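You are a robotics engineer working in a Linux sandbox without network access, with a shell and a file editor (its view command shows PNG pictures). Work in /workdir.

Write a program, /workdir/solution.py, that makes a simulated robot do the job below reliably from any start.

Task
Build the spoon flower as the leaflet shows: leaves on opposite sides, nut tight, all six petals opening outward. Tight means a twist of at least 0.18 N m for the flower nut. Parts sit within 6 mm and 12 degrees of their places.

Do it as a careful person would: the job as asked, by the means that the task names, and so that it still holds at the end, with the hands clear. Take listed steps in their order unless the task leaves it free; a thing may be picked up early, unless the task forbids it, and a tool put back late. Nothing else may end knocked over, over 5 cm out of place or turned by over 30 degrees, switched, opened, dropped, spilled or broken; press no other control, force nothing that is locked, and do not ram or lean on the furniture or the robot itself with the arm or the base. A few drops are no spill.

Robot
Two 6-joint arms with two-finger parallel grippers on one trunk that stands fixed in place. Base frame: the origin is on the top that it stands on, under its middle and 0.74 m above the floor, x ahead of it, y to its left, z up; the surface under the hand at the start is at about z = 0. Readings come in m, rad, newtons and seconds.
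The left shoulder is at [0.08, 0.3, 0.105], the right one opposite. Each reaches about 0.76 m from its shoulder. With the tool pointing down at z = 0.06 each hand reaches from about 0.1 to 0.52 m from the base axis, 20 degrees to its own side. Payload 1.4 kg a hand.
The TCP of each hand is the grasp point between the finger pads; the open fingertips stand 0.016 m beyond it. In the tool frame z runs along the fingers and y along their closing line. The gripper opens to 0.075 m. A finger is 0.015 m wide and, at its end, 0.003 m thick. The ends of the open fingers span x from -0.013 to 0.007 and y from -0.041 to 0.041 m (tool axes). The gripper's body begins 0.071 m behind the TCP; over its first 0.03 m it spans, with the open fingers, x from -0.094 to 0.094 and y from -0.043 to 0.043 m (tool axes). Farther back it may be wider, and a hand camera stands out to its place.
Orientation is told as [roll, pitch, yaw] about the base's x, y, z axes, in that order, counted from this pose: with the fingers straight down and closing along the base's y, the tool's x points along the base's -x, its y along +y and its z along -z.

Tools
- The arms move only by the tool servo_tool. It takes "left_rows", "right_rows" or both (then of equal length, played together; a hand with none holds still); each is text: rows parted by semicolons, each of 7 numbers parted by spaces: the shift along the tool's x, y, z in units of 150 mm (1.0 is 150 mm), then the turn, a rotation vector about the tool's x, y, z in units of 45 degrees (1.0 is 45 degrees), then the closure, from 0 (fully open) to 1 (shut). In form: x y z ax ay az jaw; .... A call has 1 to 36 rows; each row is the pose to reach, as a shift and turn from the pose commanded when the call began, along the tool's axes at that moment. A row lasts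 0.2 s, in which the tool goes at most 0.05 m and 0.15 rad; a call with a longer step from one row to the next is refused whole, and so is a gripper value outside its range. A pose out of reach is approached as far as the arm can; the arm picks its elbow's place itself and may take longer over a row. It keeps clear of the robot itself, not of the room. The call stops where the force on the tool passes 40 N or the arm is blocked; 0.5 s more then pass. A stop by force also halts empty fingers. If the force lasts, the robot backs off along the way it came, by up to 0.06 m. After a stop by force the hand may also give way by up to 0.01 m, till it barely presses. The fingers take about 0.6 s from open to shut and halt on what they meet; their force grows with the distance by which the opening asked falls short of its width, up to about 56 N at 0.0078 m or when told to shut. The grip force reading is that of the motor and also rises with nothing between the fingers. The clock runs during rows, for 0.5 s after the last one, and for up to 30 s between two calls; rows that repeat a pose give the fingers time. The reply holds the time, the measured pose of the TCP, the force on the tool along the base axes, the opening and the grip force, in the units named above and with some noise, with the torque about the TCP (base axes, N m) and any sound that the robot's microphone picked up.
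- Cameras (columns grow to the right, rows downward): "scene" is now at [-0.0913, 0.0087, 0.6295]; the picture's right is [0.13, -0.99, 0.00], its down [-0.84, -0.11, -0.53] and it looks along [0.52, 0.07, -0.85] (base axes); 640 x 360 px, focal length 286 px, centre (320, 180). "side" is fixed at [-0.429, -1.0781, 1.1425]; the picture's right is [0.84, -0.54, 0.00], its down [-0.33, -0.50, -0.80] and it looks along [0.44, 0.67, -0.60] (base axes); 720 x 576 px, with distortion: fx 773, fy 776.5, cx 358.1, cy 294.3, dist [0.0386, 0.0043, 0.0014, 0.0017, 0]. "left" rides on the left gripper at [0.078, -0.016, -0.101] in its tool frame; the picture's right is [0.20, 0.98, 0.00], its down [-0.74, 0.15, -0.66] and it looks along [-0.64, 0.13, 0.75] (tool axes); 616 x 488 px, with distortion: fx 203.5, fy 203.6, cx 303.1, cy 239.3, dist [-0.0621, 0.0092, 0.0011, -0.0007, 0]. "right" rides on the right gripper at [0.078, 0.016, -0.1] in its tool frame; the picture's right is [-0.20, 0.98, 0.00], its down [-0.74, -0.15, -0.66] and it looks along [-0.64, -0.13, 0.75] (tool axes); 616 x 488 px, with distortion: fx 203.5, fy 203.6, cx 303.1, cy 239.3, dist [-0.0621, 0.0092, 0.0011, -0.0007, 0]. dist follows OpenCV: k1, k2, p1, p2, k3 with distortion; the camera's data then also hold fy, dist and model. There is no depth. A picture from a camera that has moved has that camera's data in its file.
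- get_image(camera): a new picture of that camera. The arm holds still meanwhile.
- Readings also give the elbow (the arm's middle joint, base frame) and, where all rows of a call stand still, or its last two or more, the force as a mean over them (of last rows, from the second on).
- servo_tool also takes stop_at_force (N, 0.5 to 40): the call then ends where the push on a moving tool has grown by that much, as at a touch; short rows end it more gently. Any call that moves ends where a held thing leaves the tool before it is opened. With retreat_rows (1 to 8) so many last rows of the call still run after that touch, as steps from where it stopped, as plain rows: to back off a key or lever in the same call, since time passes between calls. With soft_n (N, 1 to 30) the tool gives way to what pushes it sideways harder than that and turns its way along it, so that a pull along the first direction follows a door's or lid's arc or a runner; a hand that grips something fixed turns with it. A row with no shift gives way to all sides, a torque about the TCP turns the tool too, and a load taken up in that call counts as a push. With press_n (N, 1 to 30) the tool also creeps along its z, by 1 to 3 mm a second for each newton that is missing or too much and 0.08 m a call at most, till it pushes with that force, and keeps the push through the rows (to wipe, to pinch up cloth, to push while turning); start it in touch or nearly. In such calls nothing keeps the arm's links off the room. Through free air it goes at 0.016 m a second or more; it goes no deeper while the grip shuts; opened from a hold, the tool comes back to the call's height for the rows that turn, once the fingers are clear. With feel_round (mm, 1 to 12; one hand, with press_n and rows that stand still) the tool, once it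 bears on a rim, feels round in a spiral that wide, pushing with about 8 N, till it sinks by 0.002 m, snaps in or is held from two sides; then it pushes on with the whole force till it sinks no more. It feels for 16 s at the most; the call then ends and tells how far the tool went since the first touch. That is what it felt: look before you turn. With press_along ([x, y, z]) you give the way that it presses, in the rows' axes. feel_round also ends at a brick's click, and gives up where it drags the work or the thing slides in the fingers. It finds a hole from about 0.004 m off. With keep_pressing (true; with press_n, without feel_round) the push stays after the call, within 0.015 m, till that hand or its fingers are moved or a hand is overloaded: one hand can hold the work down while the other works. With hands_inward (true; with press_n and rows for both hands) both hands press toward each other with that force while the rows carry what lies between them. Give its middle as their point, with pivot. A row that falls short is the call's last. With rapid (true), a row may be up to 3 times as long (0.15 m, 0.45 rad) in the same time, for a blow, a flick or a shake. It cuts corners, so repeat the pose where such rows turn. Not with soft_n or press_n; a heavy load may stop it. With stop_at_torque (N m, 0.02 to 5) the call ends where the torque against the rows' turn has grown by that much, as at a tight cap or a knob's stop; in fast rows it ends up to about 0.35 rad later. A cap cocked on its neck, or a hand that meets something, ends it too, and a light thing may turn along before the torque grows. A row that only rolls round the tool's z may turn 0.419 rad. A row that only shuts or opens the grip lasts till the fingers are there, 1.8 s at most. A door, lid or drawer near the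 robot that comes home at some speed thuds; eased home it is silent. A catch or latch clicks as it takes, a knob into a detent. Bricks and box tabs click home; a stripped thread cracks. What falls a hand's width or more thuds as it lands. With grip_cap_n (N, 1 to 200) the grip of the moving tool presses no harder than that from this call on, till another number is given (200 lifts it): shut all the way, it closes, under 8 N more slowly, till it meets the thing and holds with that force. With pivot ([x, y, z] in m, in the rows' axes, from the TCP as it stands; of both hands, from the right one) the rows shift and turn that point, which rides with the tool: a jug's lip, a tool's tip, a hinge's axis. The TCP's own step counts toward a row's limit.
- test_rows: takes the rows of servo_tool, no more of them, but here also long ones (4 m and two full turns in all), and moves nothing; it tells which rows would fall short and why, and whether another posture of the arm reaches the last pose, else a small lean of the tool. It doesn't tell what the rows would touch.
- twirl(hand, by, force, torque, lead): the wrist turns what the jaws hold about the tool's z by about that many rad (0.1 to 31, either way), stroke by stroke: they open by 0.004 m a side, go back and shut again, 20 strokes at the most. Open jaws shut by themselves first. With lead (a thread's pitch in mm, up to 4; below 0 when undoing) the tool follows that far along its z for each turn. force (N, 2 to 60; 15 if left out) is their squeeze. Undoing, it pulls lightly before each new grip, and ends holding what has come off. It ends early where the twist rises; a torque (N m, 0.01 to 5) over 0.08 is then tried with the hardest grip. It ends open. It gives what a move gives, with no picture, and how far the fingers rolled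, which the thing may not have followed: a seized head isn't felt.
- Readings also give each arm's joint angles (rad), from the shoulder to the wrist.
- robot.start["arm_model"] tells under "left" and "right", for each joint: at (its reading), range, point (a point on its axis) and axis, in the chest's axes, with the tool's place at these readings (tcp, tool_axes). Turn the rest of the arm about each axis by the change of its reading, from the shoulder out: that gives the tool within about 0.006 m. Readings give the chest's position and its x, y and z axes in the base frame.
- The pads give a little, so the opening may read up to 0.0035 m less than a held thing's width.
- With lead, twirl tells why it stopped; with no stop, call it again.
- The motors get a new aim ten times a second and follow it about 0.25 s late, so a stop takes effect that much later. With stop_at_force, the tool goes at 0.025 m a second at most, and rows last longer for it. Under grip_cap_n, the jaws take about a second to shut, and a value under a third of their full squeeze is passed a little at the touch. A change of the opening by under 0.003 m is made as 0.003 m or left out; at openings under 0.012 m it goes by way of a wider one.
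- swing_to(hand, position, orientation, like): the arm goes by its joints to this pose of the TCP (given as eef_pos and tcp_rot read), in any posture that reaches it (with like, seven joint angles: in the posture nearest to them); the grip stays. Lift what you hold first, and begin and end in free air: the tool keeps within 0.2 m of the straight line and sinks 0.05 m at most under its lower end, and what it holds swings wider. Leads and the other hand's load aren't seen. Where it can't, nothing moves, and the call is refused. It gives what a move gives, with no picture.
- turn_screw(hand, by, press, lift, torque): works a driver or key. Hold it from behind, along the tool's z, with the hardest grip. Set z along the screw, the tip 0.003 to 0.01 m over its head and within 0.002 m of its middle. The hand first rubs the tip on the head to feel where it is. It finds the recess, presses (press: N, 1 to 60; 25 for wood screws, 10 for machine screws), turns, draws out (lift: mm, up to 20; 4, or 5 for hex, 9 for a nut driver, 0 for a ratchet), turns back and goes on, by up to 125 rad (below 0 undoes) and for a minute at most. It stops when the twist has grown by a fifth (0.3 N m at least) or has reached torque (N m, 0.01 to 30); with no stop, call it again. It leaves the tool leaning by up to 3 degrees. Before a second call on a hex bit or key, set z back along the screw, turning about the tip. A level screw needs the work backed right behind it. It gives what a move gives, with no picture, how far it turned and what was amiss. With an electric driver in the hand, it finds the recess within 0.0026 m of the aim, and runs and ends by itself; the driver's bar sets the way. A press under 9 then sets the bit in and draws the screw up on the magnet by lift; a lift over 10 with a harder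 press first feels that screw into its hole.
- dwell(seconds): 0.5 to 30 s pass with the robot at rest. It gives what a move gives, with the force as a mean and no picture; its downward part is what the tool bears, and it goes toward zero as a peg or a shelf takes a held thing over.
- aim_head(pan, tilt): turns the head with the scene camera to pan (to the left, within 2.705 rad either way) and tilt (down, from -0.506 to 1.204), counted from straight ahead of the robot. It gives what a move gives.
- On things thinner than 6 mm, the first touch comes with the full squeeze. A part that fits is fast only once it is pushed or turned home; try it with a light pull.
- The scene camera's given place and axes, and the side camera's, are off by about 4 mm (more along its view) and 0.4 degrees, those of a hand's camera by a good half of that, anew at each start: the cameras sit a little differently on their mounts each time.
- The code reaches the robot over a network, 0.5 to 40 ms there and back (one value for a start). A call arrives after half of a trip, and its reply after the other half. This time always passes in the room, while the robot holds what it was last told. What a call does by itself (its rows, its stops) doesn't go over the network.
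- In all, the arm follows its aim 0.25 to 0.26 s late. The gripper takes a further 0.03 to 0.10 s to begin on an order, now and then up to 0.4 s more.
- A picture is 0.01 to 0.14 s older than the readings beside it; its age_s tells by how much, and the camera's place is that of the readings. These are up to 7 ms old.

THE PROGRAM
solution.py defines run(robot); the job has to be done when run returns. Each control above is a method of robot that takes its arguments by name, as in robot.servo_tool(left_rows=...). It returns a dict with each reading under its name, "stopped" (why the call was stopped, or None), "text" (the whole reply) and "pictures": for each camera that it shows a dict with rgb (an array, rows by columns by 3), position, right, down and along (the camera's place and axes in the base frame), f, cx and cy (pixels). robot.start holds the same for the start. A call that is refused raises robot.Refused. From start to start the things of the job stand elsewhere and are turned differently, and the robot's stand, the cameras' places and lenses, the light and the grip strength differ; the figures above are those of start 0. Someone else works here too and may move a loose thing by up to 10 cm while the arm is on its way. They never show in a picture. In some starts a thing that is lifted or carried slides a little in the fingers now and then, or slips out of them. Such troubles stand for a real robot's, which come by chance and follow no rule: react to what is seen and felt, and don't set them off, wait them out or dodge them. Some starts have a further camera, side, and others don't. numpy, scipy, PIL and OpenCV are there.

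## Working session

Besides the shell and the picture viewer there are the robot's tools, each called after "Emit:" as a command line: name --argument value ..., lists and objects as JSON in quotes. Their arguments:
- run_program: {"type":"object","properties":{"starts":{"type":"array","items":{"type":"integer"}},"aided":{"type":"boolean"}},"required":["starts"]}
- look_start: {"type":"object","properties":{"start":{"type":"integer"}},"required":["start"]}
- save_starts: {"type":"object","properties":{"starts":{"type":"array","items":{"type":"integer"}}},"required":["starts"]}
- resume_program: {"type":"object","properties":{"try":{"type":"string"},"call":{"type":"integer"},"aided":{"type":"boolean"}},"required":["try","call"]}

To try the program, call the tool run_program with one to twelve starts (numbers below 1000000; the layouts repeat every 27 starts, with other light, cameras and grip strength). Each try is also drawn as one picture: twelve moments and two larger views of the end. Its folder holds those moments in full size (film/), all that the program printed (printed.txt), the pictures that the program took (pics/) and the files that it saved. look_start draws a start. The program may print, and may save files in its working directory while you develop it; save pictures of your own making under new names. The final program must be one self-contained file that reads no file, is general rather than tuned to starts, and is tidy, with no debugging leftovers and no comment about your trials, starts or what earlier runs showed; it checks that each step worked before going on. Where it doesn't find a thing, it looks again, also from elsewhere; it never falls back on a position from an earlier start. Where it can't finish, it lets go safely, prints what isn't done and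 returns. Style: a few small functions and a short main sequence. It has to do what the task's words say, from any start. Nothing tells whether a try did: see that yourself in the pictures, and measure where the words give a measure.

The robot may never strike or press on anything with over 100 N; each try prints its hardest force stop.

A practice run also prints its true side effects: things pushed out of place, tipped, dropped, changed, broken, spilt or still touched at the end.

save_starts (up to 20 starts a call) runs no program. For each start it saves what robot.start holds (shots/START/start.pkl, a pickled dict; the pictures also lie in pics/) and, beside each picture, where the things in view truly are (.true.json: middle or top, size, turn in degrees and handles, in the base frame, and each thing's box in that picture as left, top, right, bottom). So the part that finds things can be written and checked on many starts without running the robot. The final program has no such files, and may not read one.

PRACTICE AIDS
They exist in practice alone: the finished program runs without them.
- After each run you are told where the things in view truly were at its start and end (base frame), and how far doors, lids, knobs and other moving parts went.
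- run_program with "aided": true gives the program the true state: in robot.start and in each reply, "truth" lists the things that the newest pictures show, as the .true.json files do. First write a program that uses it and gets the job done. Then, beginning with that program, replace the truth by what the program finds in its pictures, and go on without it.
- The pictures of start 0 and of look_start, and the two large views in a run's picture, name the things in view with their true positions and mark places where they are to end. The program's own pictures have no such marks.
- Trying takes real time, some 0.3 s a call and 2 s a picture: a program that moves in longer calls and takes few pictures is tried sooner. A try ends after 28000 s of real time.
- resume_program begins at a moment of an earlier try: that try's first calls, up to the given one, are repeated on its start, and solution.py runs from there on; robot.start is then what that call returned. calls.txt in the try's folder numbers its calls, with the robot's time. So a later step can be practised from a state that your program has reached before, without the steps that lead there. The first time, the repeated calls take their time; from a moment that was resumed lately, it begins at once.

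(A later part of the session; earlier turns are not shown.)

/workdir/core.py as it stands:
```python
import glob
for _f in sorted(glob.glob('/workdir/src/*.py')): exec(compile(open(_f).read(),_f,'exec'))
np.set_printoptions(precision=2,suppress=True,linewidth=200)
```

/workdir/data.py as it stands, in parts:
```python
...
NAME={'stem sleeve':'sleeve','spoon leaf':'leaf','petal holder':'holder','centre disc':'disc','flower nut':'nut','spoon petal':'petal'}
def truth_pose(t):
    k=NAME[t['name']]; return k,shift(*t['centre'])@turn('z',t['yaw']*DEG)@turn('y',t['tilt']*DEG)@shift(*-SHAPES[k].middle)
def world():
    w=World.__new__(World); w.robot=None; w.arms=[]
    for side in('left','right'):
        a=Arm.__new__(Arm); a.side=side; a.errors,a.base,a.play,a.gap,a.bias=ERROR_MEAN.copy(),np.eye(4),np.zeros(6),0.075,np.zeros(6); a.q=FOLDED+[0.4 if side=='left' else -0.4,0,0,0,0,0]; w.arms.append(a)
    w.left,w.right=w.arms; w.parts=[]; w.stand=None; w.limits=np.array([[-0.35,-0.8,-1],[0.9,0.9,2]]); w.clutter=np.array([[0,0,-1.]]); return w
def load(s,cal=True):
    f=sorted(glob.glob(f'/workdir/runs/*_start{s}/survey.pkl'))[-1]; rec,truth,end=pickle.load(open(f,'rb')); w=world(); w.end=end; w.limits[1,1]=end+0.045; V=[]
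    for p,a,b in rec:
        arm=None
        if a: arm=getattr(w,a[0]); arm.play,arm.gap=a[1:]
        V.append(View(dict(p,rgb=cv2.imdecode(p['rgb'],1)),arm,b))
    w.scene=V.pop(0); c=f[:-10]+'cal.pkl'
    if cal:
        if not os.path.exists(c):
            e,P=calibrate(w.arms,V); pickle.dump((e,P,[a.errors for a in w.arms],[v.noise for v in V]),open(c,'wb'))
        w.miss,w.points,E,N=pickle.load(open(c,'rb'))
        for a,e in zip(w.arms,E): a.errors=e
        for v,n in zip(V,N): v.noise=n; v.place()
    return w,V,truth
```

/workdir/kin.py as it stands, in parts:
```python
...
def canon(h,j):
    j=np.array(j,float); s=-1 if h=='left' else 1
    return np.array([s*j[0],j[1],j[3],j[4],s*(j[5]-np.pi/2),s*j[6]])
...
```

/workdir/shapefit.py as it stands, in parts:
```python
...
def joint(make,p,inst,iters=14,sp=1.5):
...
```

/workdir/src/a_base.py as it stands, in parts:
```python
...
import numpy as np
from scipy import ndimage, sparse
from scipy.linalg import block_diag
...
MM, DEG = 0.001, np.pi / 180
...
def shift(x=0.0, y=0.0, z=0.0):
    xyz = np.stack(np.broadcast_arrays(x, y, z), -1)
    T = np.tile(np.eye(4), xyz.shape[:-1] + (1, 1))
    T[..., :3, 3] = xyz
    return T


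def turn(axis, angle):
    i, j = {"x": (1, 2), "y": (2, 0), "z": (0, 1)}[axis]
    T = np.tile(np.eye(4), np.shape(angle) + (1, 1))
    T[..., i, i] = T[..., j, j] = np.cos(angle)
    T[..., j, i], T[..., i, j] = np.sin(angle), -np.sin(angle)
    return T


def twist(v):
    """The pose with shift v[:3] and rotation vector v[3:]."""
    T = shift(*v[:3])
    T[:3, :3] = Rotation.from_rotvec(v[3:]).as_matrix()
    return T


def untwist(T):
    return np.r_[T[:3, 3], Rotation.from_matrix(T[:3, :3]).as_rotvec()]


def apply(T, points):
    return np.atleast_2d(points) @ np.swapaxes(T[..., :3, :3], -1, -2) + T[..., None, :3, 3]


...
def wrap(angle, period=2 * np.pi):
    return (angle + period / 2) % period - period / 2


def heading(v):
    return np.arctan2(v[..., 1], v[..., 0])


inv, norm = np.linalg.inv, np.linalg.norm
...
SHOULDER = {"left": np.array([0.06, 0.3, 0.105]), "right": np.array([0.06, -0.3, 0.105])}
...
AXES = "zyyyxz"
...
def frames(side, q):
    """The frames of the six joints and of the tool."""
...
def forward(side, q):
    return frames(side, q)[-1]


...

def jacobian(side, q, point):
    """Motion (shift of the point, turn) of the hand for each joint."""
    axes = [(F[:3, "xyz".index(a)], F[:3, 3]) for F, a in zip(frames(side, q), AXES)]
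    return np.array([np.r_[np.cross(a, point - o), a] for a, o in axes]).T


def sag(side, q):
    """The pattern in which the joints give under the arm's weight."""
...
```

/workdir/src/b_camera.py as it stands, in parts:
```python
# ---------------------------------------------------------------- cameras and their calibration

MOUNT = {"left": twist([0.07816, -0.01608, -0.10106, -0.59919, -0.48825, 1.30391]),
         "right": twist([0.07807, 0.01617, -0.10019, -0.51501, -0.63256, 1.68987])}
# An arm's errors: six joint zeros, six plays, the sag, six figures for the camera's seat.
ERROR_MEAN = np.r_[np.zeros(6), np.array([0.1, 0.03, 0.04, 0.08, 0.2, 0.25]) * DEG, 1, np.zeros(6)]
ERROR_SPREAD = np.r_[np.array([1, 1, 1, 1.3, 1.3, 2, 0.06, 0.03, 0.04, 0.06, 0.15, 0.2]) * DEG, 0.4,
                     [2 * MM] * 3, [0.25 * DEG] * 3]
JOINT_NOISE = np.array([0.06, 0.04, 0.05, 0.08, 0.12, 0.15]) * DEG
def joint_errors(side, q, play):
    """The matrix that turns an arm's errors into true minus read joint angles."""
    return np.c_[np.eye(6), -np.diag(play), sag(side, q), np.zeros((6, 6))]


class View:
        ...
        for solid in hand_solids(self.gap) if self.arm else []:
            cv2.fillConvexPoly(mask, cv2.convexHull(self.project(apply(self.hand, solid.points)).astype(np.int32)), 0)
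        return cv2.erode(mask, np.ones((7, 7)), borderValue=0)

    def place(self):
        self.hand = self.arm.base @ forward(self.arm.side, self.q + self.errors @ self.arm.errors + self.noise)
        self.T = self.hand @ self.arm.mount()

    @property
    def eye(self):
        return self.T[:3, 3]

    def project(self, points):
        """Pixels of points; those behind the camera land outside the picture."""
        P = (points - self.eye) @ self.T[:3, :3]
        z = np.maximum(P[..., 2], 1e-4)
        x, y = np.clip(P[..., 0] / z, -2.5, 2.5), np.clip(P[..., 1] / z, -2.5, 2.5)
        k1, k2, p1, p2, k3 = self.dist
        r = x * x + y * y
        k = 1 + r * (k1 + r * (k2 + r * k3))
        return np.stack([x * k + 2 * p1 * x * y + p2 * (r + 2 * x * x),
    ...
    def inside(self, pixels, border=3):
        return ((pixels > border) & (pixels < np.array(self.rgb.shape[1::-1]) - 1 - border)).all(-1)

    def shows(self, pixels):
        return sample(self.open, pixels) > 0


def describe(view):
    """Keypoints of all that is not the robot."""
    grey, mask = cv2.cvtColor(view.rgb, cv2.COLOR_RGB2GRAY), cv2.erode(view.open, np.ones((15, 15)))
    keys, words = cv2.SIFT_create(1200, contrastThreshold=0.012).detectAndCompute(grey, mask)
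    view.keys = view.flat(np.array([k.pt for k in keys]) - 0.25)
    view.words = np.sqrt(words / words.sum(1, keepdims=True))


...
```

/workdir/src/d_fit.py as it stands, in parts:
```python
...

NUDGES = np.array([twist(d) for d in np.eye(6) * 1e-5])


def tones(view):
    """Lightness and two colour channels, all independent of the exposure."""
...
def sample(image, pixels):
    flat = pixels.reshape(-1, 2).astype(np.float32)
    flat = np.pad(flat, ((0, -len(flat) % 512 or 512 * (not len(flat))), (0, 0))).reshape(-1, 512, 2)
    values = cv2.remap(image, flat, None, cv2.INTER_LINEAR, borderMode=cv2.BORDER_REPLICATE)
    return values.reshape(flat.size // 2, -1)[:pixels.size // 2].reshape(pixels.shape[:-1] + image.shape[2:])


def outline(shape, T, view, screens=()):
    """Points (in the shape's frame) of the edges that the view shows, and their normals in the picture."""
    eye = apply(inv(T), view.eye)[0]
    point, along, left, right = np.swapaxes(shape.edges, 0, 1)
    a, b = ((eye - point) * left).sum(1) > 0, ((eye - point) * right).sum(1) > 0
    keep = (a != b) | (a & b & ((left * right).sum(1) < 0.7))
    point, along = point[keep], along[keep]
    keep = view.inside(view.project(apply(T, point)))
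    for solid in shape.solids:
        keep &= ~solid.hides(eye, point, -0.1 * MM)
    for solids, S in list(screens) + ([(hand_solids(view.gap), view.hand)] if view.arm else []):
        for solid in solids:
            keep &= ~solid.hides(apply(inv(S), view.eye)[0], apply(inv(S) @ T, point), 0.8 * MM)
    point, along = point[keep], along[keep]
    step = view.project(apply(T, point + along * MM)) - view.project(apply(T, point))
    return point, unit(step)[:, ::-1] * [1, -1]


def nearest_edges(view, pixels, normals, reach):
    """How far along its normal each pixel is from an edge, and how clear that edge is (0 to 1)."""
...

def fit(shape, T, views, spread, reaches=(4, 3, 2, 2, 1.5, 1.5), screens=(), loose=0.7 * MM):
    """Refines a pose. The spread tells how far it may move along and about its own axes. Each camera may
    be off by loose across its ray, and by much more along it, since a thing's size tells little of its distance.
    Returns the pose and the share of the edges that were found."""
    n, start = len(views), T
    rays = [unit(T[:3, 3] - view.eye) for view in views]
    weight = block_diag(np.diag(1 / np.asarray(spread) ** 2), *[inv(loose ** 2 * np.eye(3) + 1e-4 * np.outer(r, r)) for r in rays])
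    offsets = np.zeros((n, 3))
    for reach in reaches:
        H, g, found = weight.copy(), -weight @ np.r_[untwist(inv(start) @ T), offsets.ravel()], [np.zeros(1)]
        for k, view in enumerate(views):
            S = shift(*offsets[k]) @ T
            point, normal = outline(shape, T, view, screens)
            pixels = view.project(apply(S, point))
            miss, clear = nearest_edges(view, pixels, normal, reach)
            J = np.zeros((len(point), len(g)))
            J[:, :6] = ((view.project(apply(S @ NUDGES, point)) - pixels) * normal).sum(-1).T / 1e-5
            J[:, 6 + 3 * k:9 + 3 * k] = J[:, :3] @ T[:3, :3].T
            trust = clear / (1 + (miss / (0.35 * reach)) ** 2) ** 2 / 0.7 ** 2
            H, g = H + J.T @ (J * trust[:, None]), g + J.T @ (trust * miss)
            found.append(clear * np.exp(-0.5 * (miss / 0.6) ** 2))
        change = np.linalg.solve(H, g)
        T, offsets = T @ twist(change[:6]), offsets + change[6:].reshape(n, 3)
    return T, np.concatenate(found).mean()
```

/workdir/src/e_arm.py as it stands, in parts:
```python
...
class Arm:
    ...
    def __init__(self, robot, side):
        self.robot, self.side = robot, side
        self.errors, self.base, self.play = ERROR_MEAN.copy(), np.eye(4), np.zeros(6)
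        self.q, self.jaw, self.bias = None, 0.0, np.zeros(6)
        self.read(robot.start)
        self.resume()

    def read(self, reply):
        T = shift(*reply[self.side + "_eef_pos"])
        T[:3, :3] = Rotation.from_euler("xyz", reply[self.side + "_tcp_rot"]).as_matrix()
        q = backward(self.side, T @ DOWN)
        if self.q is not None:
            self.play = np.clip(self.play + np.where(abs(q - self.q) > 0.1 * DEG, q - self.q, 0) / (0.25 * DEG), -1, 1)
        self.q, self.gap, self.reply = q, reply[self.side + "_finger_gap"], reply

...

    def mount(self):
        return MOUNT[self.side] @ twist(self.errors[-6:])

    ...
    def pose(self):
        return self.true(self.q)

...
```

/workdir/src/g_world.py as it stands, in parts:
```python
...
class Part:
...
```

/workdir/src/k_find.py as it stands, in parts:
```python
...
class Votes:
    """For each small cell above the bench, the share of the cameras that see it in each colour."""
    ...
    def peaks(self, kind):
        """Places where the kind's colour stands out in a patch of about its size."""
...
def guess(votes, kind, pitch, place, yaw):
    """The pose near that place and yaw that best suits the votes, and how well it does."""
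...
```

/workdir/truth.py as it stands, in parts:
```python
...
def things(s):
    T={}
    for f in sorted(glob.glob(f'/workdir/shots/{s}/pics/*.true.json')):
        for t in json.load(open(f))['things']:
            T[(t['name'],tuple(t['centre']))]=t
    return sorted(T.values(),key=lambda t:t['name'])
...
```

```bash
cd /workdir; cp src/b_camera.py b_camera_sift.py
python3 - <<'E'
p='src/b_camera.py'; s=open(p).read()
s=s[:s.index('\n\ndef describe')]
s=s.replace('cameras and their calibration','cameras')
s=s.replace('''# An arm's errors: six joint zeros, six plays, the sag, six figures for the camera's seat.
ERROR_MEAN = np.r_[np.zeros(6), np.array([0.1, 0.03, 0.04, 0.08, 0.2, 0.25]) * DEG, 1, np.zeros(6)]
ERROR_SPREAD = np.r_[np.array([1, 1, 1, 1.3, 1.3, 2, 0.06, 0.03, 0.04, 0.06, 0.15, 0.2]) * DEG, 0.4,
                     [2 * MM] * 3, [0.25 * DEG] * 3]''','''# An arm's errors: six joint zeros, six plays, the sag, six figures each for its own seat and its camera's.
ERROR_MEAN = np.r_[np.zeros(6), np.array([0.1, 0.03, 0.04, 0.08, 0.2, 0.25]) * DEG, 1, np.zeros(12)]
ERROR_SPREAD = np.r_[np.array([1, 1, 1, 1.3, 1.3, 2, 0.06, 0.03, 0.04, 0.06, 0.15, 0.2]) * DEG, 0.4,
                     [3 * MM] * 3, [0.7 * DEG] * 3, [2 * MM] * 3, [0.25 * DEG] * 3]''')
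s=s.replace('np.zeros((6, 6))]','np.zeros((6, 12))]')
s=s.replace('''    @property
    def eye(self):''','''    def motion(self):
        """How the camera moves with its arm's errors, and with its own joints' noise."""
        joints = adjoint(self.arm.base) @ jacobian(self.arm.side, self.q)
        seats = np.c_[np.zeros((6, 13)), adjoint(self.arm.base @ shift(*SHOULDER[self.arm.side])), adjoint(self.T)]
        return joints @ self.errors + seats, joints

    @property
    def eye(self):''')
open(p,'w').write(s)
p='src/a_base.py'; s=open(p).read()
a=s.index('def jacobian'); b=s.index('def sag')
s=s[:a]+'''def jacobian(side, q):
    """The twist of the hand for each joint."""
    return np.array([adjoint(F)[:, 3 + "xyz".index(axis)] for F, axis in zip(frames(side, q), AXES)]).T


'''+s[b:]
s=s.replace('''def apply(T, points):''','''def adjoint(T):
    """The matrix that turns small twists in that frame into twists in the base frame."""
    R = T[:3, :3]
    return np.block([[R, np.cross(T[:3, 3], R.T).T], [np.zeros((3, 3)), R]])


def apply(T, points):''').replace('from scipy import ndimage, sparse','from scipy import ndimage')
open(p,'w').write(s)
p='src/e_arm.py'; s=open(p).read()
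s=s.replace('self.errors, self.base, self.play = ERROR_MEAN.copy(), np.eye(4), np.zeros(6)','self.errors, self.play = ERROR_MEAN.copy(), np.zeros(6)')
s=s.replace('''    def mount(self):''','''    @property
    def base(self):
        return shift(*SHOULDER[self.side]) @ twist(self.errors[13:19]) @ shift(*-SHOULDER[self.side])

    def mount(self):''')
open(p,'w').write(s)
p='src/d_fit.py'; s=open(p).read()
s=s.replace('NUDGES = np.array([twist(d) for d in np.eye(6) * 1e-5])\n\n\n','')
a=s.index('def fit(')
s=s[:a]+'''def evidence(shape, T, view, reach, screens=()):
    """Normal equations for the twist that takes the shape's edges to those in the picture, and how well each is met."""
    points, normals = outline(shape, T, view, screens)
    points = apply(T, points)
    pixels = view.project(points)
    miss, clear = nearest_edges(view, pixels, normals, reach)
    pull = ((view.project(points + 1e-5 * np.eye(3)[:, None]) - pixels) * normals).sum(-1).T / 1e-5
    J = np.c_[pull, np.cross(points, pull)]
    density = min(1, view.f[0] * 2 * MM / norm(T[:3, 3] - view.eye))
    trust = density * clear / (1 + (miss / (0.35 * reach)) ** 2) ** 2 / (0.4 * reach) ** 2
    return J.T @ (J * trust[:, None]), J.T @ (trust * miss), clear * np.exp(-0.5 * (miss / 0.6) ** 2)


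def fit(shape, T, views, spread, reaches=(4, 3, 2, 2, 1.5, 1.5), screens=(), loose=0.7 * MM):
    """Refines a pose. The spread tells how far it may move along and about its own axes. Each camera may
    be off by loose across its ray, and by more along it, since a thing's size tells little of its distance.
    Returns the pose and the share of the edges that were found."""
    start, offsets = T, np.zeros((len(views), 3))
    doubts = [loose ** 2 * np.eye(3) + np.outer(ray, ray) * 0.05 ** 2 for ray in [T[:3, 3] - view.eye for view in views]]
    weight = inv(block_diag(np.diag(np.square(spread)), *doubts))
    for reach in reaches:
        H, g, found = weight.copy(), -weight @ np.r_[untwist(inv(start) @ T), offsets.ravel()], [np.zeros(1)]
        for k, view in enumerate(views):
            seen = shift(*offsets[k]) @ T
            A, b, met = evidence(shape, seen, view, reach, screens)
            M = np.c_[adjoint(seen), np.kron(np.eye(len(views))[k], np.eye(6, 3))]
            H, g, found = H + M.T @ A @ M, g + M.T @ b, found + [met]
        change = np.linalg.solve(H, g)
        T, offsets = T @ twist(change[:6]), offsets + change[6:].reshape(-1, 3)
    return T, np.concatenate(found).mean()


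def calibrate(arms, views, things, reaches):
    """Adjusts the arms' errors and the things' poses together till all pictures agree."""
    starts = [thing.T for thing in things]
    spreads = [ERROR_SPREAD] * len(arms) + [JOINT_NOISE] * len(views) + [thing.spread for thing in things]
    weight, cuts = np.concatenate(spreads) ** -2, np.cumsum([len(spread) for spread in spreads])[:-1]
    column = dict(zip([*arms, *views, *things], np.split(np.arange(len(weight)), cuts)))
    for reach in reaches:
        state = np.concatenate([arm.errors - ERROR_MEAN for arm in arms] + [view.noise for view in views]
                               + [untwist(inv(start) @ thing.T) for start, thing in zip(starts, things)])
        H, g = np.diag(weight), -weight * state
        for view in views:
            motion = np.hstack(view.motion())
            for thing in things:
                if norm(thing.middle - view.eye) < 0.55:
                    A, b, _ = evidence(thing.shape, thing.T, view, reach)
                    M, k = np.c_[-motion, adjoint(thing.T)], np.r_[column[view.arm], column[view], column[thing]]
                    H[np.ix_(k, k)] += M.T @ A @ M
                    g[k] += M.T @ b
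        change = np.linalg.solve(H, g)
        for arm in arms:
            arm.errors = arm.errors + change[column[arm]]
        for view in views:
            view.noise = view.noise + change[column[view]]
            view.place()
        for thing in things:
            thing.T = thing.T @ twist(change[column[thing]])
'''
s=s.replace('''    keep = view.inside(view.project(apply(T, point)))
''','''    keep = view.inside(view.project(apply(T, point)))
''')
open(p,'w').write(s)
p='data.py'; s=open(p).read()
s=s.replace("a.errors,a.base,a.play,a.gap,a.bias=ERROR_MEAN.copy(),np.eye(4),","a.errors,a.play,a.gap,a.bias=ERROR_MEAN.copy(),")
s=s[:s.index("    w.scene=V.pop(0)")]+'''    w.scene=V.pop(0); w.ages=[p.get('age_s') for p,a,b in rec[1:]]
    return w,V,truth
def kind(t): return NAME.get(t['name'],t['name'].replace(' parts','').replace('flower ',''))
'''
open(p,'w').write(s)
E
cat > t16.py <<'E'
from data import *
from mont import mont
import sys
FLAT=np.array([0.03,0.03,1e-4,1e-4,1e-4,0.2]); ims=[]
for s in map(int,sys.argv[1:]):
    w,V,truth=load(s); t0=time.time(); Q=Votes(V,w.end); things=[]
    for k in('stand','stem board','petal board'):
        G=[guess(Q,k,0,p,0) for p in Q.peaks(k) if all(norm((p-t.middle)[:2])>0.1 for t in things)]; T,m=max(G,key=lambda g:g[1]); T[2,3]=0
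        p=Part(k,T); p.spread=FLAT; things.append(p)
    first=[p.middle for p in things]
    calibrate(w.arms,V,things,(20,16,12,10,8,6,5,4,3,2,2,1.5))
    print(s,round(time.time()-t0),end=' ')
    for p,f in zip(things,first): t=[t for t in truth if kind(t)==p.kind][0]; print(p.kind,((f-t['centre'])/MM)[:2].round(),((p.middle-t['centre'])/MM)[:2].round(1),round(wrap(heading(p.T[:,0])/DEG-t['yaw'],90),1),end='; ')
    print()
    for a in w.arms: print('  ',a.errors[:6]/DEG,a.errors[6:12]/DEG,round(a.errors[12],2),'base',a.errors[13:16]/MM,a.errors[16:19]/DEG,'cam',a.errors[19:22]/MM,a.errors[22:]/DEG)
    print('   noise/sigma',np.sqrt(np.mean([(v.noise/JOINT_NOISE)**2 for v in V],0)),'met',[int(100*np.concatenate([evidence(p.shape,p.T,v,1.5)[2] for p in things[1:]]+[[0]]).mean()) for v in V], 'age',np.round([min(w.ages),max(w.ages)],2))
E
export OMP_NUM_THREADS=1 OPENBLAS_NUM_THREADS=1; python3 t16.py 2 7 14 19 > /tmp/a & python3 t16.py 22 24 11 > /tmp/b; wait; cat /tmp/a /tmp/b
```

```text
2 10 stand [2. 9.] [ 4.9 -0.7] 20.0; stem board [2. 6.] [ 1.6 -1.7] -0.8; petal board [ 3. -7.] [ 7.  -0.5] -0.8; 
   [-0.53  0.32 -1.35 -1.06 -0.2   2.3 ] [0.1  0.03 0.05 0.17 0.07 0.3 ] 1.29 base [-1.22  0.95 -0.85] [ 0.   -0.78 -0.26] cam [ 1.38  1.36 -1.46] [0.16 0.03 0.06]
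   [-0.74  0.42  0.35  0.58 -0.98  1.61] [0.17 0.04 0.   0.12 0.14 0.26] 1.27 base [ 1.19 -0.82  2.19] [ 0.49 -1.2  -0.36] cam [-2.84 -0.22  3.18] [-0.15  0.01  0.16]
   noise/sigma [0.85 0.94 1.13 1.03 0.87 1.54] met [61, 62, 72, 55, 78, 56, 51, 67, 80, 78, 66, 75, 54, 89, 80, 66, 68, 59, 66, 75, 73, 89, 68, 83] age [0.02 0.05]
7 10 stand [ 4. 16.] [-11.9   9.9] 11.2; stem board [4. 3.] [-11.    9.5] 0.3; petal board [-9. 16.] [-22.3  10. ] 0.8; 
   [ 1.04  0.25 -1.22  3.41 -0.68 -1.5 ] [ 0.09  0.08 -0.09  0.03  0.09  0.05] 1.49 base [ 2.02 -0.1  -2.02] [ 0.05 -0.36  0.51] cam [ 1.41 -1.06 -0.8 ] [ 0.12  0.18 -0.06]
   [ 0.81  0.94 -0.99 -0.25  0.49 -0.45] [0.06 0.06 0.01 0.14 0.03 0.17] 1.21 base [-1.54  0.1   2.13] [-0.22 -1.19  0.4 ] cam [ 0.7  -1.08  0.11] [-0.14  0.12  0.08]
   noise/sigma [0.91 0.66 1.06 1.42 1.52 1.67] met [56, 52, 37, 34, 51, 41, 45, 33, 62, 35, 40, 45, 43, 51, 39, 74, 34, 79, 41, 60, 48, 46, 59, 61] age [0.02 0.04]
14 10 stand [ 5. 10.] [ 0.9 -3.1] 21.0; stem board [0. 3.] [-3.7 -5. ] -0.6; petal board [-1.  2.] [ 2.5 -3.4] -0.8; 
   [-0.55  1.47 -1.21  0.72  0.25 -0.32] [ 0.27  0.01  0.05 -0.03  0.19  0.73] 0.53 base [-0.89 -2.96  2.42] [ 0.81 -0.46 -0.27] cam [-3.66 -1.74  4.36] [0.52 0.12 0.24]
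   [-0.31 -0.73  0.58  0.68  0.09 -2.79] [-0.06 -0.02  0.05  0.14  0.19 -0.11] 0.86 base [0.97 3.28 4.81] [ 0.48  0.13 -0.15] cam [ 0.17 -0.72  1.19] [-0.21  0.15  0.01]
   noise/sigma [0.81 0.64 0.63 1.17 1.45 0.95] met [65, 44, 74, 68, 68, 60, 51, 81, 61, 55, 39, 12, 12, 13, 15, 35, 11, 14, 9, 6, 6, 9, 5, 8] age [0.02 0.04]
19 10 stand [-0.  2.] [ 1.1 -4. ] -0.8; stem board [9. 4.] [-1.1 -2.5] -1.5; petal board [4. 6.] [ 2.9 -0.8] -2.2; 
   [-1.27 -3.11  3.14 -2.69 -1.99 -0.63] [ 0.03  0.11 -0.02  0.17  0.24  0.06] -1.11 base [-1.98 -2.26  5.43] [ 0.35  2.75 -0.62] cam [-4.8   0.47 -4.19] [-0.39  0.31  0.63]
   [-0.53  0.19 -1.81  2.35 -1.   -0.71] [0.14 0.14 0.1  0.12 0.16 0.35] 0.44 base [1.82 2.46 2.03] [-0.59  1.   -0.26] cam [ 5.27  4.25 -0.91] [-0.01 -0.25 -0.37]
   noise/sigma [1.11 0.92 1.27 2.17 2.13 1.84] met [51, 46, 50, 67, 64, 44, 22, 31, 22, 53, 14, 49, 37, 50, 22, 32, 60, 23, 26, 84, 18, 41, 69, 68] age [0.1  0.13]
22 11 stand [ 15. -24.] [22.1 -6.9] 31.0; stem board [  2. -17.] [11.  -5.3] 0.3; petal board [ 16. -26.] [22.2 -4.7] -0.8; 
   [-0.83 -0.73 -0.07 -2.14 -1.12 -1.56] [ 0.05 -0.01  0.03  0.34 -0.13  0.48] 0.68 base [-1.16  4.39 12.41] [-0.26  0.86 -0.41] cam [-0.51 -3.32  3.07] [-0.18 -0.3  -0.15]
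   [-0.37  1.58 -1.51 -1.39 -0.56  2.  ] [0.13 0.12 0.02 0.03 0.08 0.42] 0.93 base [ 0.88 -5.03  6.78] [-0.38 -1.16 -0.18] cam [ 3.76  0.62 -3.86] [-0.21  0.06 -0.1 ]
   noise/sigma [1.01 0.84 1.29 2.14 1.39 1.62] met [57, 55, 38, 36, 37, 45, 41, 48, 73, 42, 44, 46, 19, 39, 57, 37, 49, 44, 20, 43, 37, 35, 30, 26] age [0.02 0.06]
24 10 stand [-0.  3.] [ 2.9 -2. ] -0.6; stem board [2. 3.] [ 1.5 -3.2] -0.4; petal board [-3.  3.] [ 3.  -0.9] -0.5; 
   [-0.03 -0.29 -1.12 -0.52  0.22  0.57] [0.4  0.11 0.01 0.1  0.51 0.28] 1.68 base [ 0.42 -4.03 -1.58] [-0.35 -0.57 -0.01] cam [-2.81  1.38 -5.05] [-0.32 -0.24 -0.13]
   [ 0.48  0.65  0.37 -0.78  1.12  1.94] [ 0.24  0.07 -0.04 -0.01  0.65  0.6 ] 0.7 base [-0.54  4.16  1.97] [-0.03  0.36  0.23] cam [5.78 2.95 1.25] [-0.45  0.27  0.02]
   noise/sigma [1.1  1.24 1.23 1.91 1.88 1.72] met [23, 28, 45, 44, 27, 32, 17, 20, 18, 26, 21, 50, 71, 74, 67, 78, 51, 71, 61, 75, 77, 75, 88, 83] age [0.1  0.12]
11 9 stand [ 4. -3.] [  5.8 -14.8] -6.2; stem board [ 2. 31.] [-0.8 26.9] -0.3; petal board [-6. -9.] [ 11.  -13.7] -2.0; 
   [-1.81  0.13 -2.37  0.02 -2.3   0.2 ] [0.12 0.04 0.05 0.14 0.06 0.4 ] 2.43 base [-1.77 -7.82  1.36] [-0.28 -0.75 -0.89] cam [ 0.55 -2.62  0.95] [ 0.06 -0.07  0.07]
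   [ 0.02  2.92 -0.38  0.7   1.04  1.39] [ 0.12  0.01  0.01  0.12  0.23 -0.06] 0.71 base [1.85 8.05 8.9 ] [ 0.36 -0.58  0.01] cam [0.95 1.9  1.26] [0.52 0.02 0.06]
   noise/sigma [0.91 0.47 0.75 1.31 1.09 1.03] met [47, 42, 19, 39, 37, 50, 36, 43, 57, 39, 41, 51, 9, 47, 16, 45, 41, 38, 40, 51, 39, 7, 38, 51] age [0.02 0.05]
```

```bash
cd /workdir; python3 - <<'E'
p='src/d_fit.py'; s=open(p).read()
s=s.replace('''def evidence(shape, T, view, reach, screens=()):
''','''def colour_edges(view, pixels, outward, reach, colour):
    """The same for the edges at which that colour ends."""
    offsets = np.arange(-reach - 5, reach + 6)
    strip = sample(view.colours, (pixels[:, None] + offsets[:, None] * outward[:, None]).round()) == list(COLOURS).index(colour)
    drop = ndimage.correlate1d(strip / 5, [1] * 5 + [0] + [-1] * 5)[:, 5:-5]
    best = (drop - 0.2 * (offsets[5:-5] / reach) ** 2).argmax(1)
    return offsets[5 + best], (drop[np.arange(len(best)), best] > 0.7) * view.shows(pixels) * 0.3


def evidence(shape, T, view, reach, screens=(), colour=None):
''')
s=s.replace('''    miss, clear = nearest_edges(view, pixels, normals, reach)
''','''    if colour:
        normals *= np.sign(((pixels - view.project(T[:3, 3])) * normals).sum(1, keepdims=True))
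        miss, clear = colour_edges(view, pixels, normals, reach, colour)
    else:
        miss, clear = nearest_edges(view, pixels, normals, reach)
''')
s=s.replace("A, b, _ = evidence(thing.shape, thing.T, view, reach)","A, b, _ = evidence(thing.shape, thing.T, view, reach, colour=KINDS[thing.kind][0] if reach > 5 else None)")
open(p,'w').write(s)
E
sed -i 's/(20,16,12,10,8,6,5,4,3,2,2,1.5)/(50,40,30,24,18,12,8,6,4,3,2,2,1.5)/' t16.py
export OMP_NUM_THREADS=1 OPENBLAS_NUM_THREADS=1; python3 t16.py 2 7 14 19 > /tmp/a & python3 t16.py 22 24 11 > /tmp/b; wait; cat /tmp/a /tmp/b
```

```text
2 10 stand [2. 9.] [ 5.9 -1.7] 20.8; stem board [2. 6.] [ 1.5 -2.7] -0.9; petal board [ 3. -7.] [ 7.6 -0.9] -0.9; 
   [-0.64  0.49 -0.75 -1.71 -0.25  2.25] [0.08 0.05 0.04 0.15 0.03 0.22] 1.34 base [-1.35  1.25  1.86] [-0.06 -0.92 -0.31] cam [ 1.3   1.45 -1.33] [0.17 0.02 0.01]
   [-0.77  0.09  0.69  0.2  -0.96  1.64] [ 0.16  0.04 -0.    0.1   0.14  0.28] 1.43 base [ 1.32 -1.1   2.51] [ 0.38 -1.   -0.38] cam [-2.68 -0.01  1.67] [-0.19  0.01  0.18]
   noise/sigma [0.8  0.83 0.89 0.93 0.85 1.2 ] met [57, 50, 71, 52, 78, 46, 52, 71, 81, 78, 65, 74, 49, 88, 81, 69, 69, 51, 68, 75, 71, 89, 69, 84] age [0.02 0.05]
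7 10 stand [ 4. 16.] [-14.    7.2] 14.7; stem board [4. 3.] [-12.6   7. ] 0.6; petal board [-9. 16.] [-17.1   7.5] 0.7; 
   [ 0.5   0.05 -0.5   3.47 -0.96 -2.64] [ 0.12  0.09 -0.04  0.08  0.05  0.04] 1.24 base [ 1.6   2.91 -1.54] [-0.22 -0.57  0.25] cam [-0.42 -0.4  -1.37] [ 0.22  0.07 -0.05]
   [ 0.87  0.77 -0.84 -0.24  0.42 -0.61] [0.06 0.05 0.01 0.14 0.05 0.17] 1.13 base [-1.15 -2.81  1.16] [-0.23 -1.15  0.43] cam [ 0.34 -0.43  0.18] [-0.07  0.11  0.08]
   noise/sigma [0.68 0.66 0.67 0.91 0.96 1.55] met [66, 58, 38, 41, 64, 56, 45, 39, 59, 37, 25, 67, 70, 74, 57, 72, 42, 88, 59, 74, 60, 63, 72, 71] age [0.02 0.04]
14 10 stand [ 5. 10.] [ 12.1 -17. ] 37.2; stem board [0. 3.] [  1.9 -15.9] -1.9; petal board [-1.  2.] [ 18.8 -13.6] -2.3; 
   [-0.81  0.14 -0.55 -4.95  2.95 -1.93] [0.08 0.05 0.04 0.08 0.1  0.3 ] 0.62 base [-2.54  1.85 -0.  ] [ 0.44 -0.72 -0.4 ] cam [-1.72  1.3  -0.71] [ 0.06 -0.16  0.07]
   [-1.53 -0.41 -0.68  1.22 -0.21 -3.18] [0.06 0.06 0.   0.06 0.14 0.09] 1.06 base [ 2.25 -1.22  0.06] [ 0.19 -0.22 -0.75] cam [ 0.54 -1.2  -0.01] [-0.17  0.07 -0.05]
   noise/sigma [0.73 0.88 0.77 0.94 0.77 1.03] met [70, 65, 66, 67, 70, 59, 67, 82, 62, 69, 13, 58, 75, 65, 63, 85, 48, 60, 67, 41, 65, 71, 73, 69] age [0.02 0.04]
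19 10 stand [-0.  2.] [ 7. -9.] 15.0; stem board [9. 4.] [ 2.1 -9.1] -1.3; petal board [4. 6.] [11.7 -7.1] -1.7; 
   [-0.91 -0.32 -2.71 -1.72 -0.97 -0.46] [ 0.28  0.1   0.09 -0.02  0.13  0.36] 1.99 base [-2.18 -0.74 -1.72] [-0.49 -0.43 -0.45] cam [-1.3  -0.46 -4.19] [ 0.12 -0.22 -0.1 ]
   [-1.25 -0.49 -0.   -0.11 -1.76 -2.39] [0.18 0.11 0.12 0.22 0.46 0.07] 1.78 base [2.16 1.11 6.57] [-0.38 -0.66 -0.61] cam [ 2.17  2.66 -1.29] [0.26 0.2  0.02]
   noise/sigma [1.07 1.29 1.52 2.32 1.61 1.51] met [74, 65, 66, 66, 44, 54, 63, 54, 61, 77, 10, 62, 62, 80, 77, 78, 59, 59, 38, 67, 78, 82, 88, 71] age [0.1  0.13]
22 9 stand [ 15. -24.] [23. -1.] 27.2; stem board [  2. -17.] [18.  -0.4] -0.6; petal board [ 16. -26.] [22.4  0.5] -0.6; 
   [-0.57 -0.28 -0.25 -4.06 -1.12 -0.54] [ 0.15 -0.01 -0.02  0.12  0.02  0.03] 0.9 base [-0.8   1.51  3.35] [-0.72 -0.85 -0.28] cam [ 1.12 -2.71  1.3 ] [0.05 0.22 0.17]
   [-0.47  0.74 -1.58 -1.85  0.08  2.5 ] [ 0.1   0.1  -0.02  0.11  0.1   0.26] 1.19 base [ 0.54 -2.22 -1.67] [ 0.02 -0.82 -0.23] cam [ 2.86 -0.4  -0.31] [-0.19  0.34  0.22]
   noise/sigma [0.71 0.57 0.7  1.05 1.1  0.99] met [66, 44, 27, 46, 67, 36, 33, 35, 66, 35, 72, 21, 26, 79, 76, 73, 61, 73, 63, 68, 75, 59, 60, 74] age [0.02 0.06]
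24 10 stand [-0.  3.] [6.7 4.5] -36.8; stem board [2. 3.] [7.9 3.4] 0.7; petal board [-3.  3.] [3.9 6.1] 0.5; 
   [ 0.6  -0.1  -1.66 -0.13  0.35  0.38] [0.33 0.11 0.02 0.04 0.45 0.28] 1.51 base [ 0.89 -0.71 -2.48] [-0.15 -0.48  0.29] cam [-2.99  2.29 -5.23] [-0.22 -0.24  0.03]
   [ 0.61  0.55 -0.53 -2.99  0.62  1.05] [ 0.13  0.06 -0.    0.18  0.45  0.18] 2.09 base [-0.93  0.73  9.52] [ 0.44 -1.13  0.3 ] cam [ 2.45  0.66 -1.58] [0.16 0.28 0.2 ]
   noise/sigma [1.17 1.17 0.98 1.91 1.67 1.65] met [69, 64, 64, 52, 61, 54, 64, 83, 60, 70, 12, 54, 71, 73, 66, 78, 62, 61, 54, 63, 77, 77, 87, 61] age [0.1  0.12]
11 10 stand [ 4. -3.] [ 5.4 -2. ] 0.1; stem board [ 2. 31.] [-0.1 -2.4] -1.2; petal board [-6. -9.] [ 7.5 -1. ] -1.2; 
   [-1.25 -0.51 -1.77 -0.28 -2.21  0.18] [ 0.1   0.06  0.04  0.07 -0.03  0.23] 2.38 base [-2.02  1.86 -0.27] [-0.42 -0.82 -0.61] cam [ 0.94 -1.03  1.7 ] [ 0.13 -0.12  0.02]
   [-0.76  1.39 -0.01  2.73  0.79  1.58] [ 0.09  0.07 -0.05  0.14  0.03  0.23] 1.22 base [ 2.01 -1.59  3.24] [ 0.52 -1.22 -0.37] cam [ 1.43 -1.9  -1.03] [0.05 0.07 0.01]
   noise/sigma [0.81 0.87 0.77 0.98 0.86 0.86] met [68, 63, 38, 58, 59, 57, 40, 51, 80, 74, 69, 59, 62, 68, 75, 66, 52, 58, 59, 61, 68, 57, 65, 73] age [0.02 0.05]
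```

```bash
cd /workdir; cat > t17.py <<'E'
from data import *
import sys,core
FLAT=np.array([0.03,0.03,1e-4,1e-4,1e-4,0.2]); out={}
for s in map(int,sys.argv[2:]):
    w,V,truth=load(s); Q=Votes(V,w.end); things=[]
    for k in('stand','stem board','petal board'):
        G=[guess(Q,k,0,p,0) for p in Q.peaks(k) if all(norm((p-t.middle)[:2])>0.1 for t in things)]; T,m=max(G,key=lambda g:g[1]); T[2,3]=0
        p=Part(k,T); p.spread=FLAT; things.append(p)
    calibrate(w.arms,V,things,(50,40,30,24,18,12,8,6,4,3,2))
    A=np.array([p.middle*[1,1,0] for p in things]); B=np.array([[t for t in truth if kind(t)==p.kind][0]['centre'] for p in things])*[1,1,0]
    W=shift(*B.mean(0))@turn('z',heading(B[2]-B[1])-heading(A[2]-A[1]))@shift(*-A.mean(0))
    for t in truth:
        if t['name'] in NAME and t['tilt'] in (0,20,58) and kind(t)!='holder': p=Part(*truth_pose(t)); p.T=inv(W)@p.T; p.spread=np.array([1,1,1,.02*1e3,.02*1e3,.02*1e3])*MM; things.append(p)
    calibrate(w.arms,V,things,(4,3,2,2)); JOINT_NOISE[:]*=8; calibrate(w.arms,V,things,(4,3,2,2,1.5,1.5)); JOINT_NOISE[:]/=8
    met=[np.concatenate([evidence(p.shape,p.T,v,1.5)[2] for p in things]+[[0]]) for v in V]
    out[s]=[(v.arm.side,v.q,v.errors,W@v.T,m.mean(),m.sum()) for v,m in zip(V,met)]
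pickle.dump(out,open(sys.argv[1],'wb'))
E
export OMP_NUM_THREADS=1 OPENBLAS_NUM_THREADS=1; python3 t17.py /tmp/a.pkl 2 7 14 & python3 t17.py /tmp/b.pkl 22 11; wait
cat > t18.py <<'E'
from data import *
from scipy.optimize import least_squares
D={**pickle.load(open('/tmp/a.pkl','rb')),**pickle.load(open('/tmp/b.pkl','rb'))}
U=np.array([MM]*3+[DEG]*3)
for s,R in D.items():
  for side in('left','right'):
    r=[x for x in R if x[0]==side and x[4]>0.35 and x[5]>150]
    if s==22:
        for _,q,E,T,m,n in r[:7]: H=T@inv(MOUNT[side]); F=forward(side,q); print('     ',(q/DEG).round(),((H-F)[:3,3]/MM).round(),Rotation.from_matrix((H@inv(F))[:3,:3]).as_rotvec()/DEG)
    def res(x,mode):
        e=ERROR_MEAN+x*ERROR_SPREAD*np.r_[np.ones(13),[mode[0]]*3,[mode[1]]*3,np.ones(6)]; B=shift(*SHOULDER[side])@twist(e[13:19])@shift(*-SHOULDER[side])
        return np.r_[np.concatenate([untwist(inv(B@forward(side,q+E@e)@MOUNT[side]@twist(e[19:]))@T)/U/[1,1,1,.2,.2,.2] for _,q,E,T,m,n in r]),x],e
    for mode in((0,0),(10,3)):
        x=least_squares(lambda x:res(x,mode)[0],np.zeros(25)).x; rr,e=res(x,mode); print(s,side,len(r),mode,'rms',round(rr[:-25].std(),2),e[:6]/DEG,round(e[12],2),e[13:16]/MM,e[16:19]/DEG)
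E
python3 t18.py
```

```text
2 left 14 (0, 0) rms 2.82 [-0.02  0.2   1.13 -2.48 -0.21  2.2 ] -0.06 [0. 0. 0.] [0. 0. 0.]
2 left 14 (10, 3) rms 1.1 [ 0.03  0.59 -1.19 -1.15 -0.21  2.37] 1.08 [-5.75 -2.8  -0.12] [-0.07 -0.85  0.12]
2 right 10 (0, 0) rms 1.65 [-0.91 -0.69  0.26  0.75 -0.66  0.76] 1.29 [0. 0. 0.] [0. 0. 0.]
2 right 10 (10, 3) rms 1.03 [-0.06 -0.05  0.33  0.65 -1.04  1.58] 1.33 [ 6.93 -3.44 -0.01] [ 0.19 -0.99 -0.25]
7 left 13 (0, 0) rms 3.13 [-1.4   1.67 -0.8   3.19 -1.3  -4.12] -0.17 [0. 0. 0.] [0. 0. 0.]
7 left 13 (10, 3) rms 1.66 [-0.04  0.69 -0.11  2.95 -1.19 -3.01] 0.84 [12.18 -1.96  1.67] [-0.2  -0.55 -0.16]
7 right 10 (0, 0) rms 1.07 [ 0.24 -0.14 -0.11  0.43  1.06 -1.66] 0.8 [0. 0. 0.] [0. 0. 0.]
7 right 10 (10, 3) rms 0.97 [ 0.06  0.41 -0.49  0.06  0.53 -1.19] 1.05 [ 2.42 -3.76  2.65] [-0.14 -0.72  0.26]
14 left 12 (0, 0) rms 4.8 [-2.03 -3.01  1.47 -6.32  0.8  -4.2 ] 3.37 [0. 0. 0.] [0. 0. 0.]
14 left 12 (10, 3) rms 0.99 [ 0.15  0.49 -1.22 -4.69  2.67 -2.15] 1.07 [-24.18   6.18   2.22] [ 0.14 -0.8   0.64]
14 right 10 (0, 0) rms 1.02 [-0.34  0.18 -1.31  1.29 -0.32 -3.4 ] 0.56 [0. 0. 0.] [0. 0. 0.]
14 right 10 (10, 3) rms 0.74 [-0.02  0.13 -0.56  1.04 -0.3  -3.24] 0.88 [3.54 1.69 0.11] [ 0.53 -0.45 -0.09]
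      [  45.   -1.   89.   49.  -10. -101.] [-13.   9.  10.] [ 1.58 -3.29  0.24]
      [ 70. -18. 117.  70.  16. -86.] [-15.  11.   2.] [ 2.74 -0.8   0.54]
      [ 33.  -7.  95.  45.  10. -82.] [-11.   5.  11.] [ 1.33 -3.17  0.84]
      [ 89.  11. 108.  54.  54. -79.] [-17.   6.  -3.] [2.21 0.27 0.21]
      [ 90.  -7. 130.  28.  57. -80.] [-15.   5.  -0.] [1.84 0.13 0.51]
      [ 35. -38. 124.  68.  38. -42.] [-10.   6.   4.] [ 2.28 -2.93  0.84]
      [-15.  16.  62.  76.  16. -40.] [-8. -2. 10.] [-0.99 -4.05  0.7 ]
22 left 12 (0, 0) rms 5.28 [ 2.07 -1.36  2.28 -4.75  0.88  0.7 ] 0.42 [0. 0. 0.] [0. 0. 0.]
22 left 12 (10, 3) rms 0.9 [-0.04 -0.35 -0.64 -3.53 -1.06 -0.42] 0.88 [-17.76  -1.66   1.63] [-0.78 -0.89 -0.17]
      [  53.   19.   67.   51.    1. -107.] [-6. -6. -1.] [ 2.05  0.69 -1.81]
      [  69.   23.   68.   40.   29. -107.] [-6. -4. -2.] [ 2.62  1.08 -0.72]
      [ 84.  25.  74.  61.  15. -96.] [-10.  -3.  -3.] [ 0.98  0.22 -1.82]
      [ 92.   6.  97.  51.  23. -96.] [-11.  -2.  -0.] [ 1.51  0.56 -2.04]
      [ 77.   7.  88.  64.  21. -95.] [-11.   0.   2.] [ 2.24 -0.28 -1.66]
      [ 65.  10.  89.  51. -18.  72.] [-7.  7.  2.] [ 0.69 -0.51 -2.25]
      [ 79.  13.  84.  58. -16.  79.] [-8. 10.  2.] [ 1.08 -0.57 -2.26]
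22 right 10 (0, 0) rms 2.11 [ 1.27 -0.77  1.03 -2.5   1.28  3.03] 0.86 [0. 0. 0.] [0. 0. 0.]
22 right 10 (10, 3) rms 0.87 [-0.1   2.02 -1.03 -2.48 -0.36  2.13] 1.2 [-13.11  -6.84   4.43] [ 0.94 -1.21 -0.45]
11 left 13 (0, 0) rms 1.91 [-0.39 -0.93 -0.78 -1.13 -1.58  0.23] 2.63 [0. 0. 0.] [0. 0. 0.]
11 left 13 (10, 3) rms 0.93 [-0.09  0.02 -2.11 -0.14 -2.03  0.36] 2.06 [-3.02 -2.89 -2.77] [-0.33 -0.68 -0.42]
11 right 10 (0, 0) rms 1.69 [-1.45 -0.07 -0.14  3.55  0.89 -0.05] 0.9 [0. 0. 0.] [0. 0. 0.]
11 right 10 (10, 3) rms 0.93 [-0.03  0.68  0.64  2.59  0.69  1.35] 1.5 [12.07 -4.25  3.37] [ 0.71 -1.25 -0.14]
```

```bash
cd /workdir; grep -n "def canon" -A4 kin.py; python3 - <<'E'
from core import *
import pickle,kin
for s in (2,7,14,22,11,25):
    st=pickle.load(open(f'shots/{s}/start.pkl','rb'))
    for h in('left','right'):
        q=kin.canon(h,st[h+'_joint angles']); F=forward(h,q); am=st['arm_model'][h]
        print(s,h,(F[:3,3]-st[h+'_eef_pos'])/MM,(frames(h,q)[2][:3,3]-st[h+'_elbow'])/MM, np.array(am['joints'][0]['point']) if 'joints' in am else list(am), np.array(st['chest position'])*1000)
D={**pickle.load(open('/tmp/a.pkl','rb')),**pickle.load(open('/tmp/b.pkl','rb'))}
from scipy.optimize import least_squares
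U=np.array([MM]*3+[DEG]*3)
for s,R in D.items():
  st=pickle.load(open(f'shots/{s}/start.pkl','rb'))
  for side in('left','right'):
    r=[x for x in R if x[0]==side and x[4]>0.35 and x[5]>150]
    def res(x):
        e=ERROR_MEAN+x*ERROR_SPREAD*np.r_[.1,np.full(5,2),np.ones(7),[10]*3,[.01]*3,np.ones(6)]; B=shift(*e[13:16])
        return np.r_[np.concatenate([untwist(inv(B@forward(side,q+E@e)@MOUNT[side]@twist(e[19:]))@T)/U/[1,1,1,.2,.2,.2] for _,q,E,T,m,n in r]),x],e
    rr,e=res(least_squares(lambda x:res(x)[0],np.zeros(25)).x); q=np.array([0,.431,1.328,1.384,0,0])
    print(s,side,round(rr[:-25].std(),2),e[:6]/DEG,e[13:16]/MM,'home error',((forward(side,q+e[:6]+e[12]*sag(side,q))-forward(side,q))[:3,3]+e[13:16])/MM)
E
```

```text
21:def canon(h,j):
22-    j=np.array(j,float); s=-1 if h=='left' else 1
23-    return np.array([s*j[0],j[1],j[3],j[4],s*(j[5]-np.pi/2),s*j[6]])
24-def uncanon(h,q):
25-    s=-1 if h=='left' else 1
2 left [-0.01  0.25 -0.15] [-0.43 -0.28 -0.36] ['at', 'range', 'point', 'axis', 'slides', 'tcp', 'tool_axes'] [ -0.1  -0.  105.2]
2 right [-0.26 -0.54 -0.22] [-0.24 -0.78 -0.02] ['at', 'range', 'point', 'axis', 'slides', 'tcp', 'tool_axes'] [ -0.1  -0.  105.2]
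7 left [-0.15  0.12 -0.27] [-0.23 -0.31 -0.46] ['at', 'range', 'point', 'axis', 'slides', 'tcp', 'tool_axes'] [ -0.2  -0.  105. ]
7 right [-0.21  0.11 -0.38] [-0.08  0.1  -0.47] ['at', 'range', 'point', 'axis', 'slides', 'tcp', 'tool_axes'] [ -0.2  -0.  105. ]
14 left [ 0.13 -0.15  0.51] [-0.19 -0.07  0.08] ['at', 'range', 'point', 'axis', 'slides', 'tcp', 'tool_axes'] [  0.1  -0.  105.1]
14 right [-0.35  0.05 -0.04] [0.34 0.29 0.05] ['at', 'range', 'point', 'axis', 'slides', 'tcp', 'tool_axes'] [  0.1  -0.  105.1]
22 left [-0.27  0.01  0.06] [ 0.06 -0.17 -0.47] ['at', 'range', 'point', 'axis', 'slides', 'tcp', 'tool_axes'] [  0.    0.  104.8]
22 right [-0.18  0.29 -0.09] [-0.08  0.33 -0.27] ['at', 'range', 'point', 'axis', 'slides', 'tcp', 'tool_axes'] [  0.    0.  104.8]
11 left [-0.11  0.41  0.28] [-0.25  0.35 -0.28] ['at', 'range', 'point', 'axis', 'slides', 'tcp', 'tool_axes'] [ -0.1  -0.1 104.7]
11 right [ 0.22 -0.04  0.06] [ 0.34  0.19 -0.15] ['at', 'range', 'point', 'axis', 'slides', 'tcp', 'tool_axes'] [ -0.1  -0.1 104.7]
25 left [-0.09  0.29  0.01] [ 0.39 -0.27 -0.04] ['at', 'range', 'point', 'axis', 'slides', 'tcp', 'tool_axes'] [  0.2   0.1 105. ]
25 right [ 0.28 -0.54 -0.01] [-0.08  0.13 -0.47] ['at', 'range', 'point', 'axis', 'slides', 'tcp', 'tool_axes'] [  0.2   0.1 105. ]
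2 left 1.68 [ 0.05  0.6  -0.82 -1.   -0.19  2.29] [-8.54 -2.43  0.06] home error [-0.85  0.22 -0.92]
2 right 1.42 [-0.15 -0.52  0.84  0.24 -0.37  1.37] [ 4.56 -3.26  2.46] home error [-1.95 -1.98 -2.29]
7 left 1.84 [-0.17  0.58 -0.45  3.06 -0.8  -3.22] [10.61 -1.25  1.19] home error [-1.91 -2.34 -1.59]
7 right 1.05 [ 0.06  0.15  0.19 -0.15  0.97 -1.81] [-1.87 -1.83  4.  ] home error [-3.39 -5.69 -0.93]
14 left 1.34 [ 0.33  0.19 -1.49 -4.83  1.92 -2.12] [-25.32   6.18   2.72] home error [-1.39  1.07 -1.5 ]
14 right 0.93 [-0.02 -0.13 -1.03  1.27 -0.21 -3.18] [ 2.81  0.3  -0.34] home error [ 0.31 -1.65  2.03]
22 left 1.77 [-0.19 -0.57  0.08 -3.61 -0.22 -0.94] [-21.02   1.76   3.65] home error [-6.97  0.52  2.44]
22 right 1.17 [-0.09  1.61 -1.19 -2.47  0.55  2.04] [-14.1   -9.71   6.43] home error [  0.15 -10.32  -2.86]
11 left 1.33 [-0.34 -0.09 -2.07 -0.14 -1.58  0.24] [-5.17 -1.81 -2.32] home error [ 0.11  0.91 -2.73]
11 right 1.14 [-0.   -0.07  0.86  2.54  1.51  1.13] [ 9.59 -4.3   4.32] home error [-6.31 -7.83 -0.22]
```

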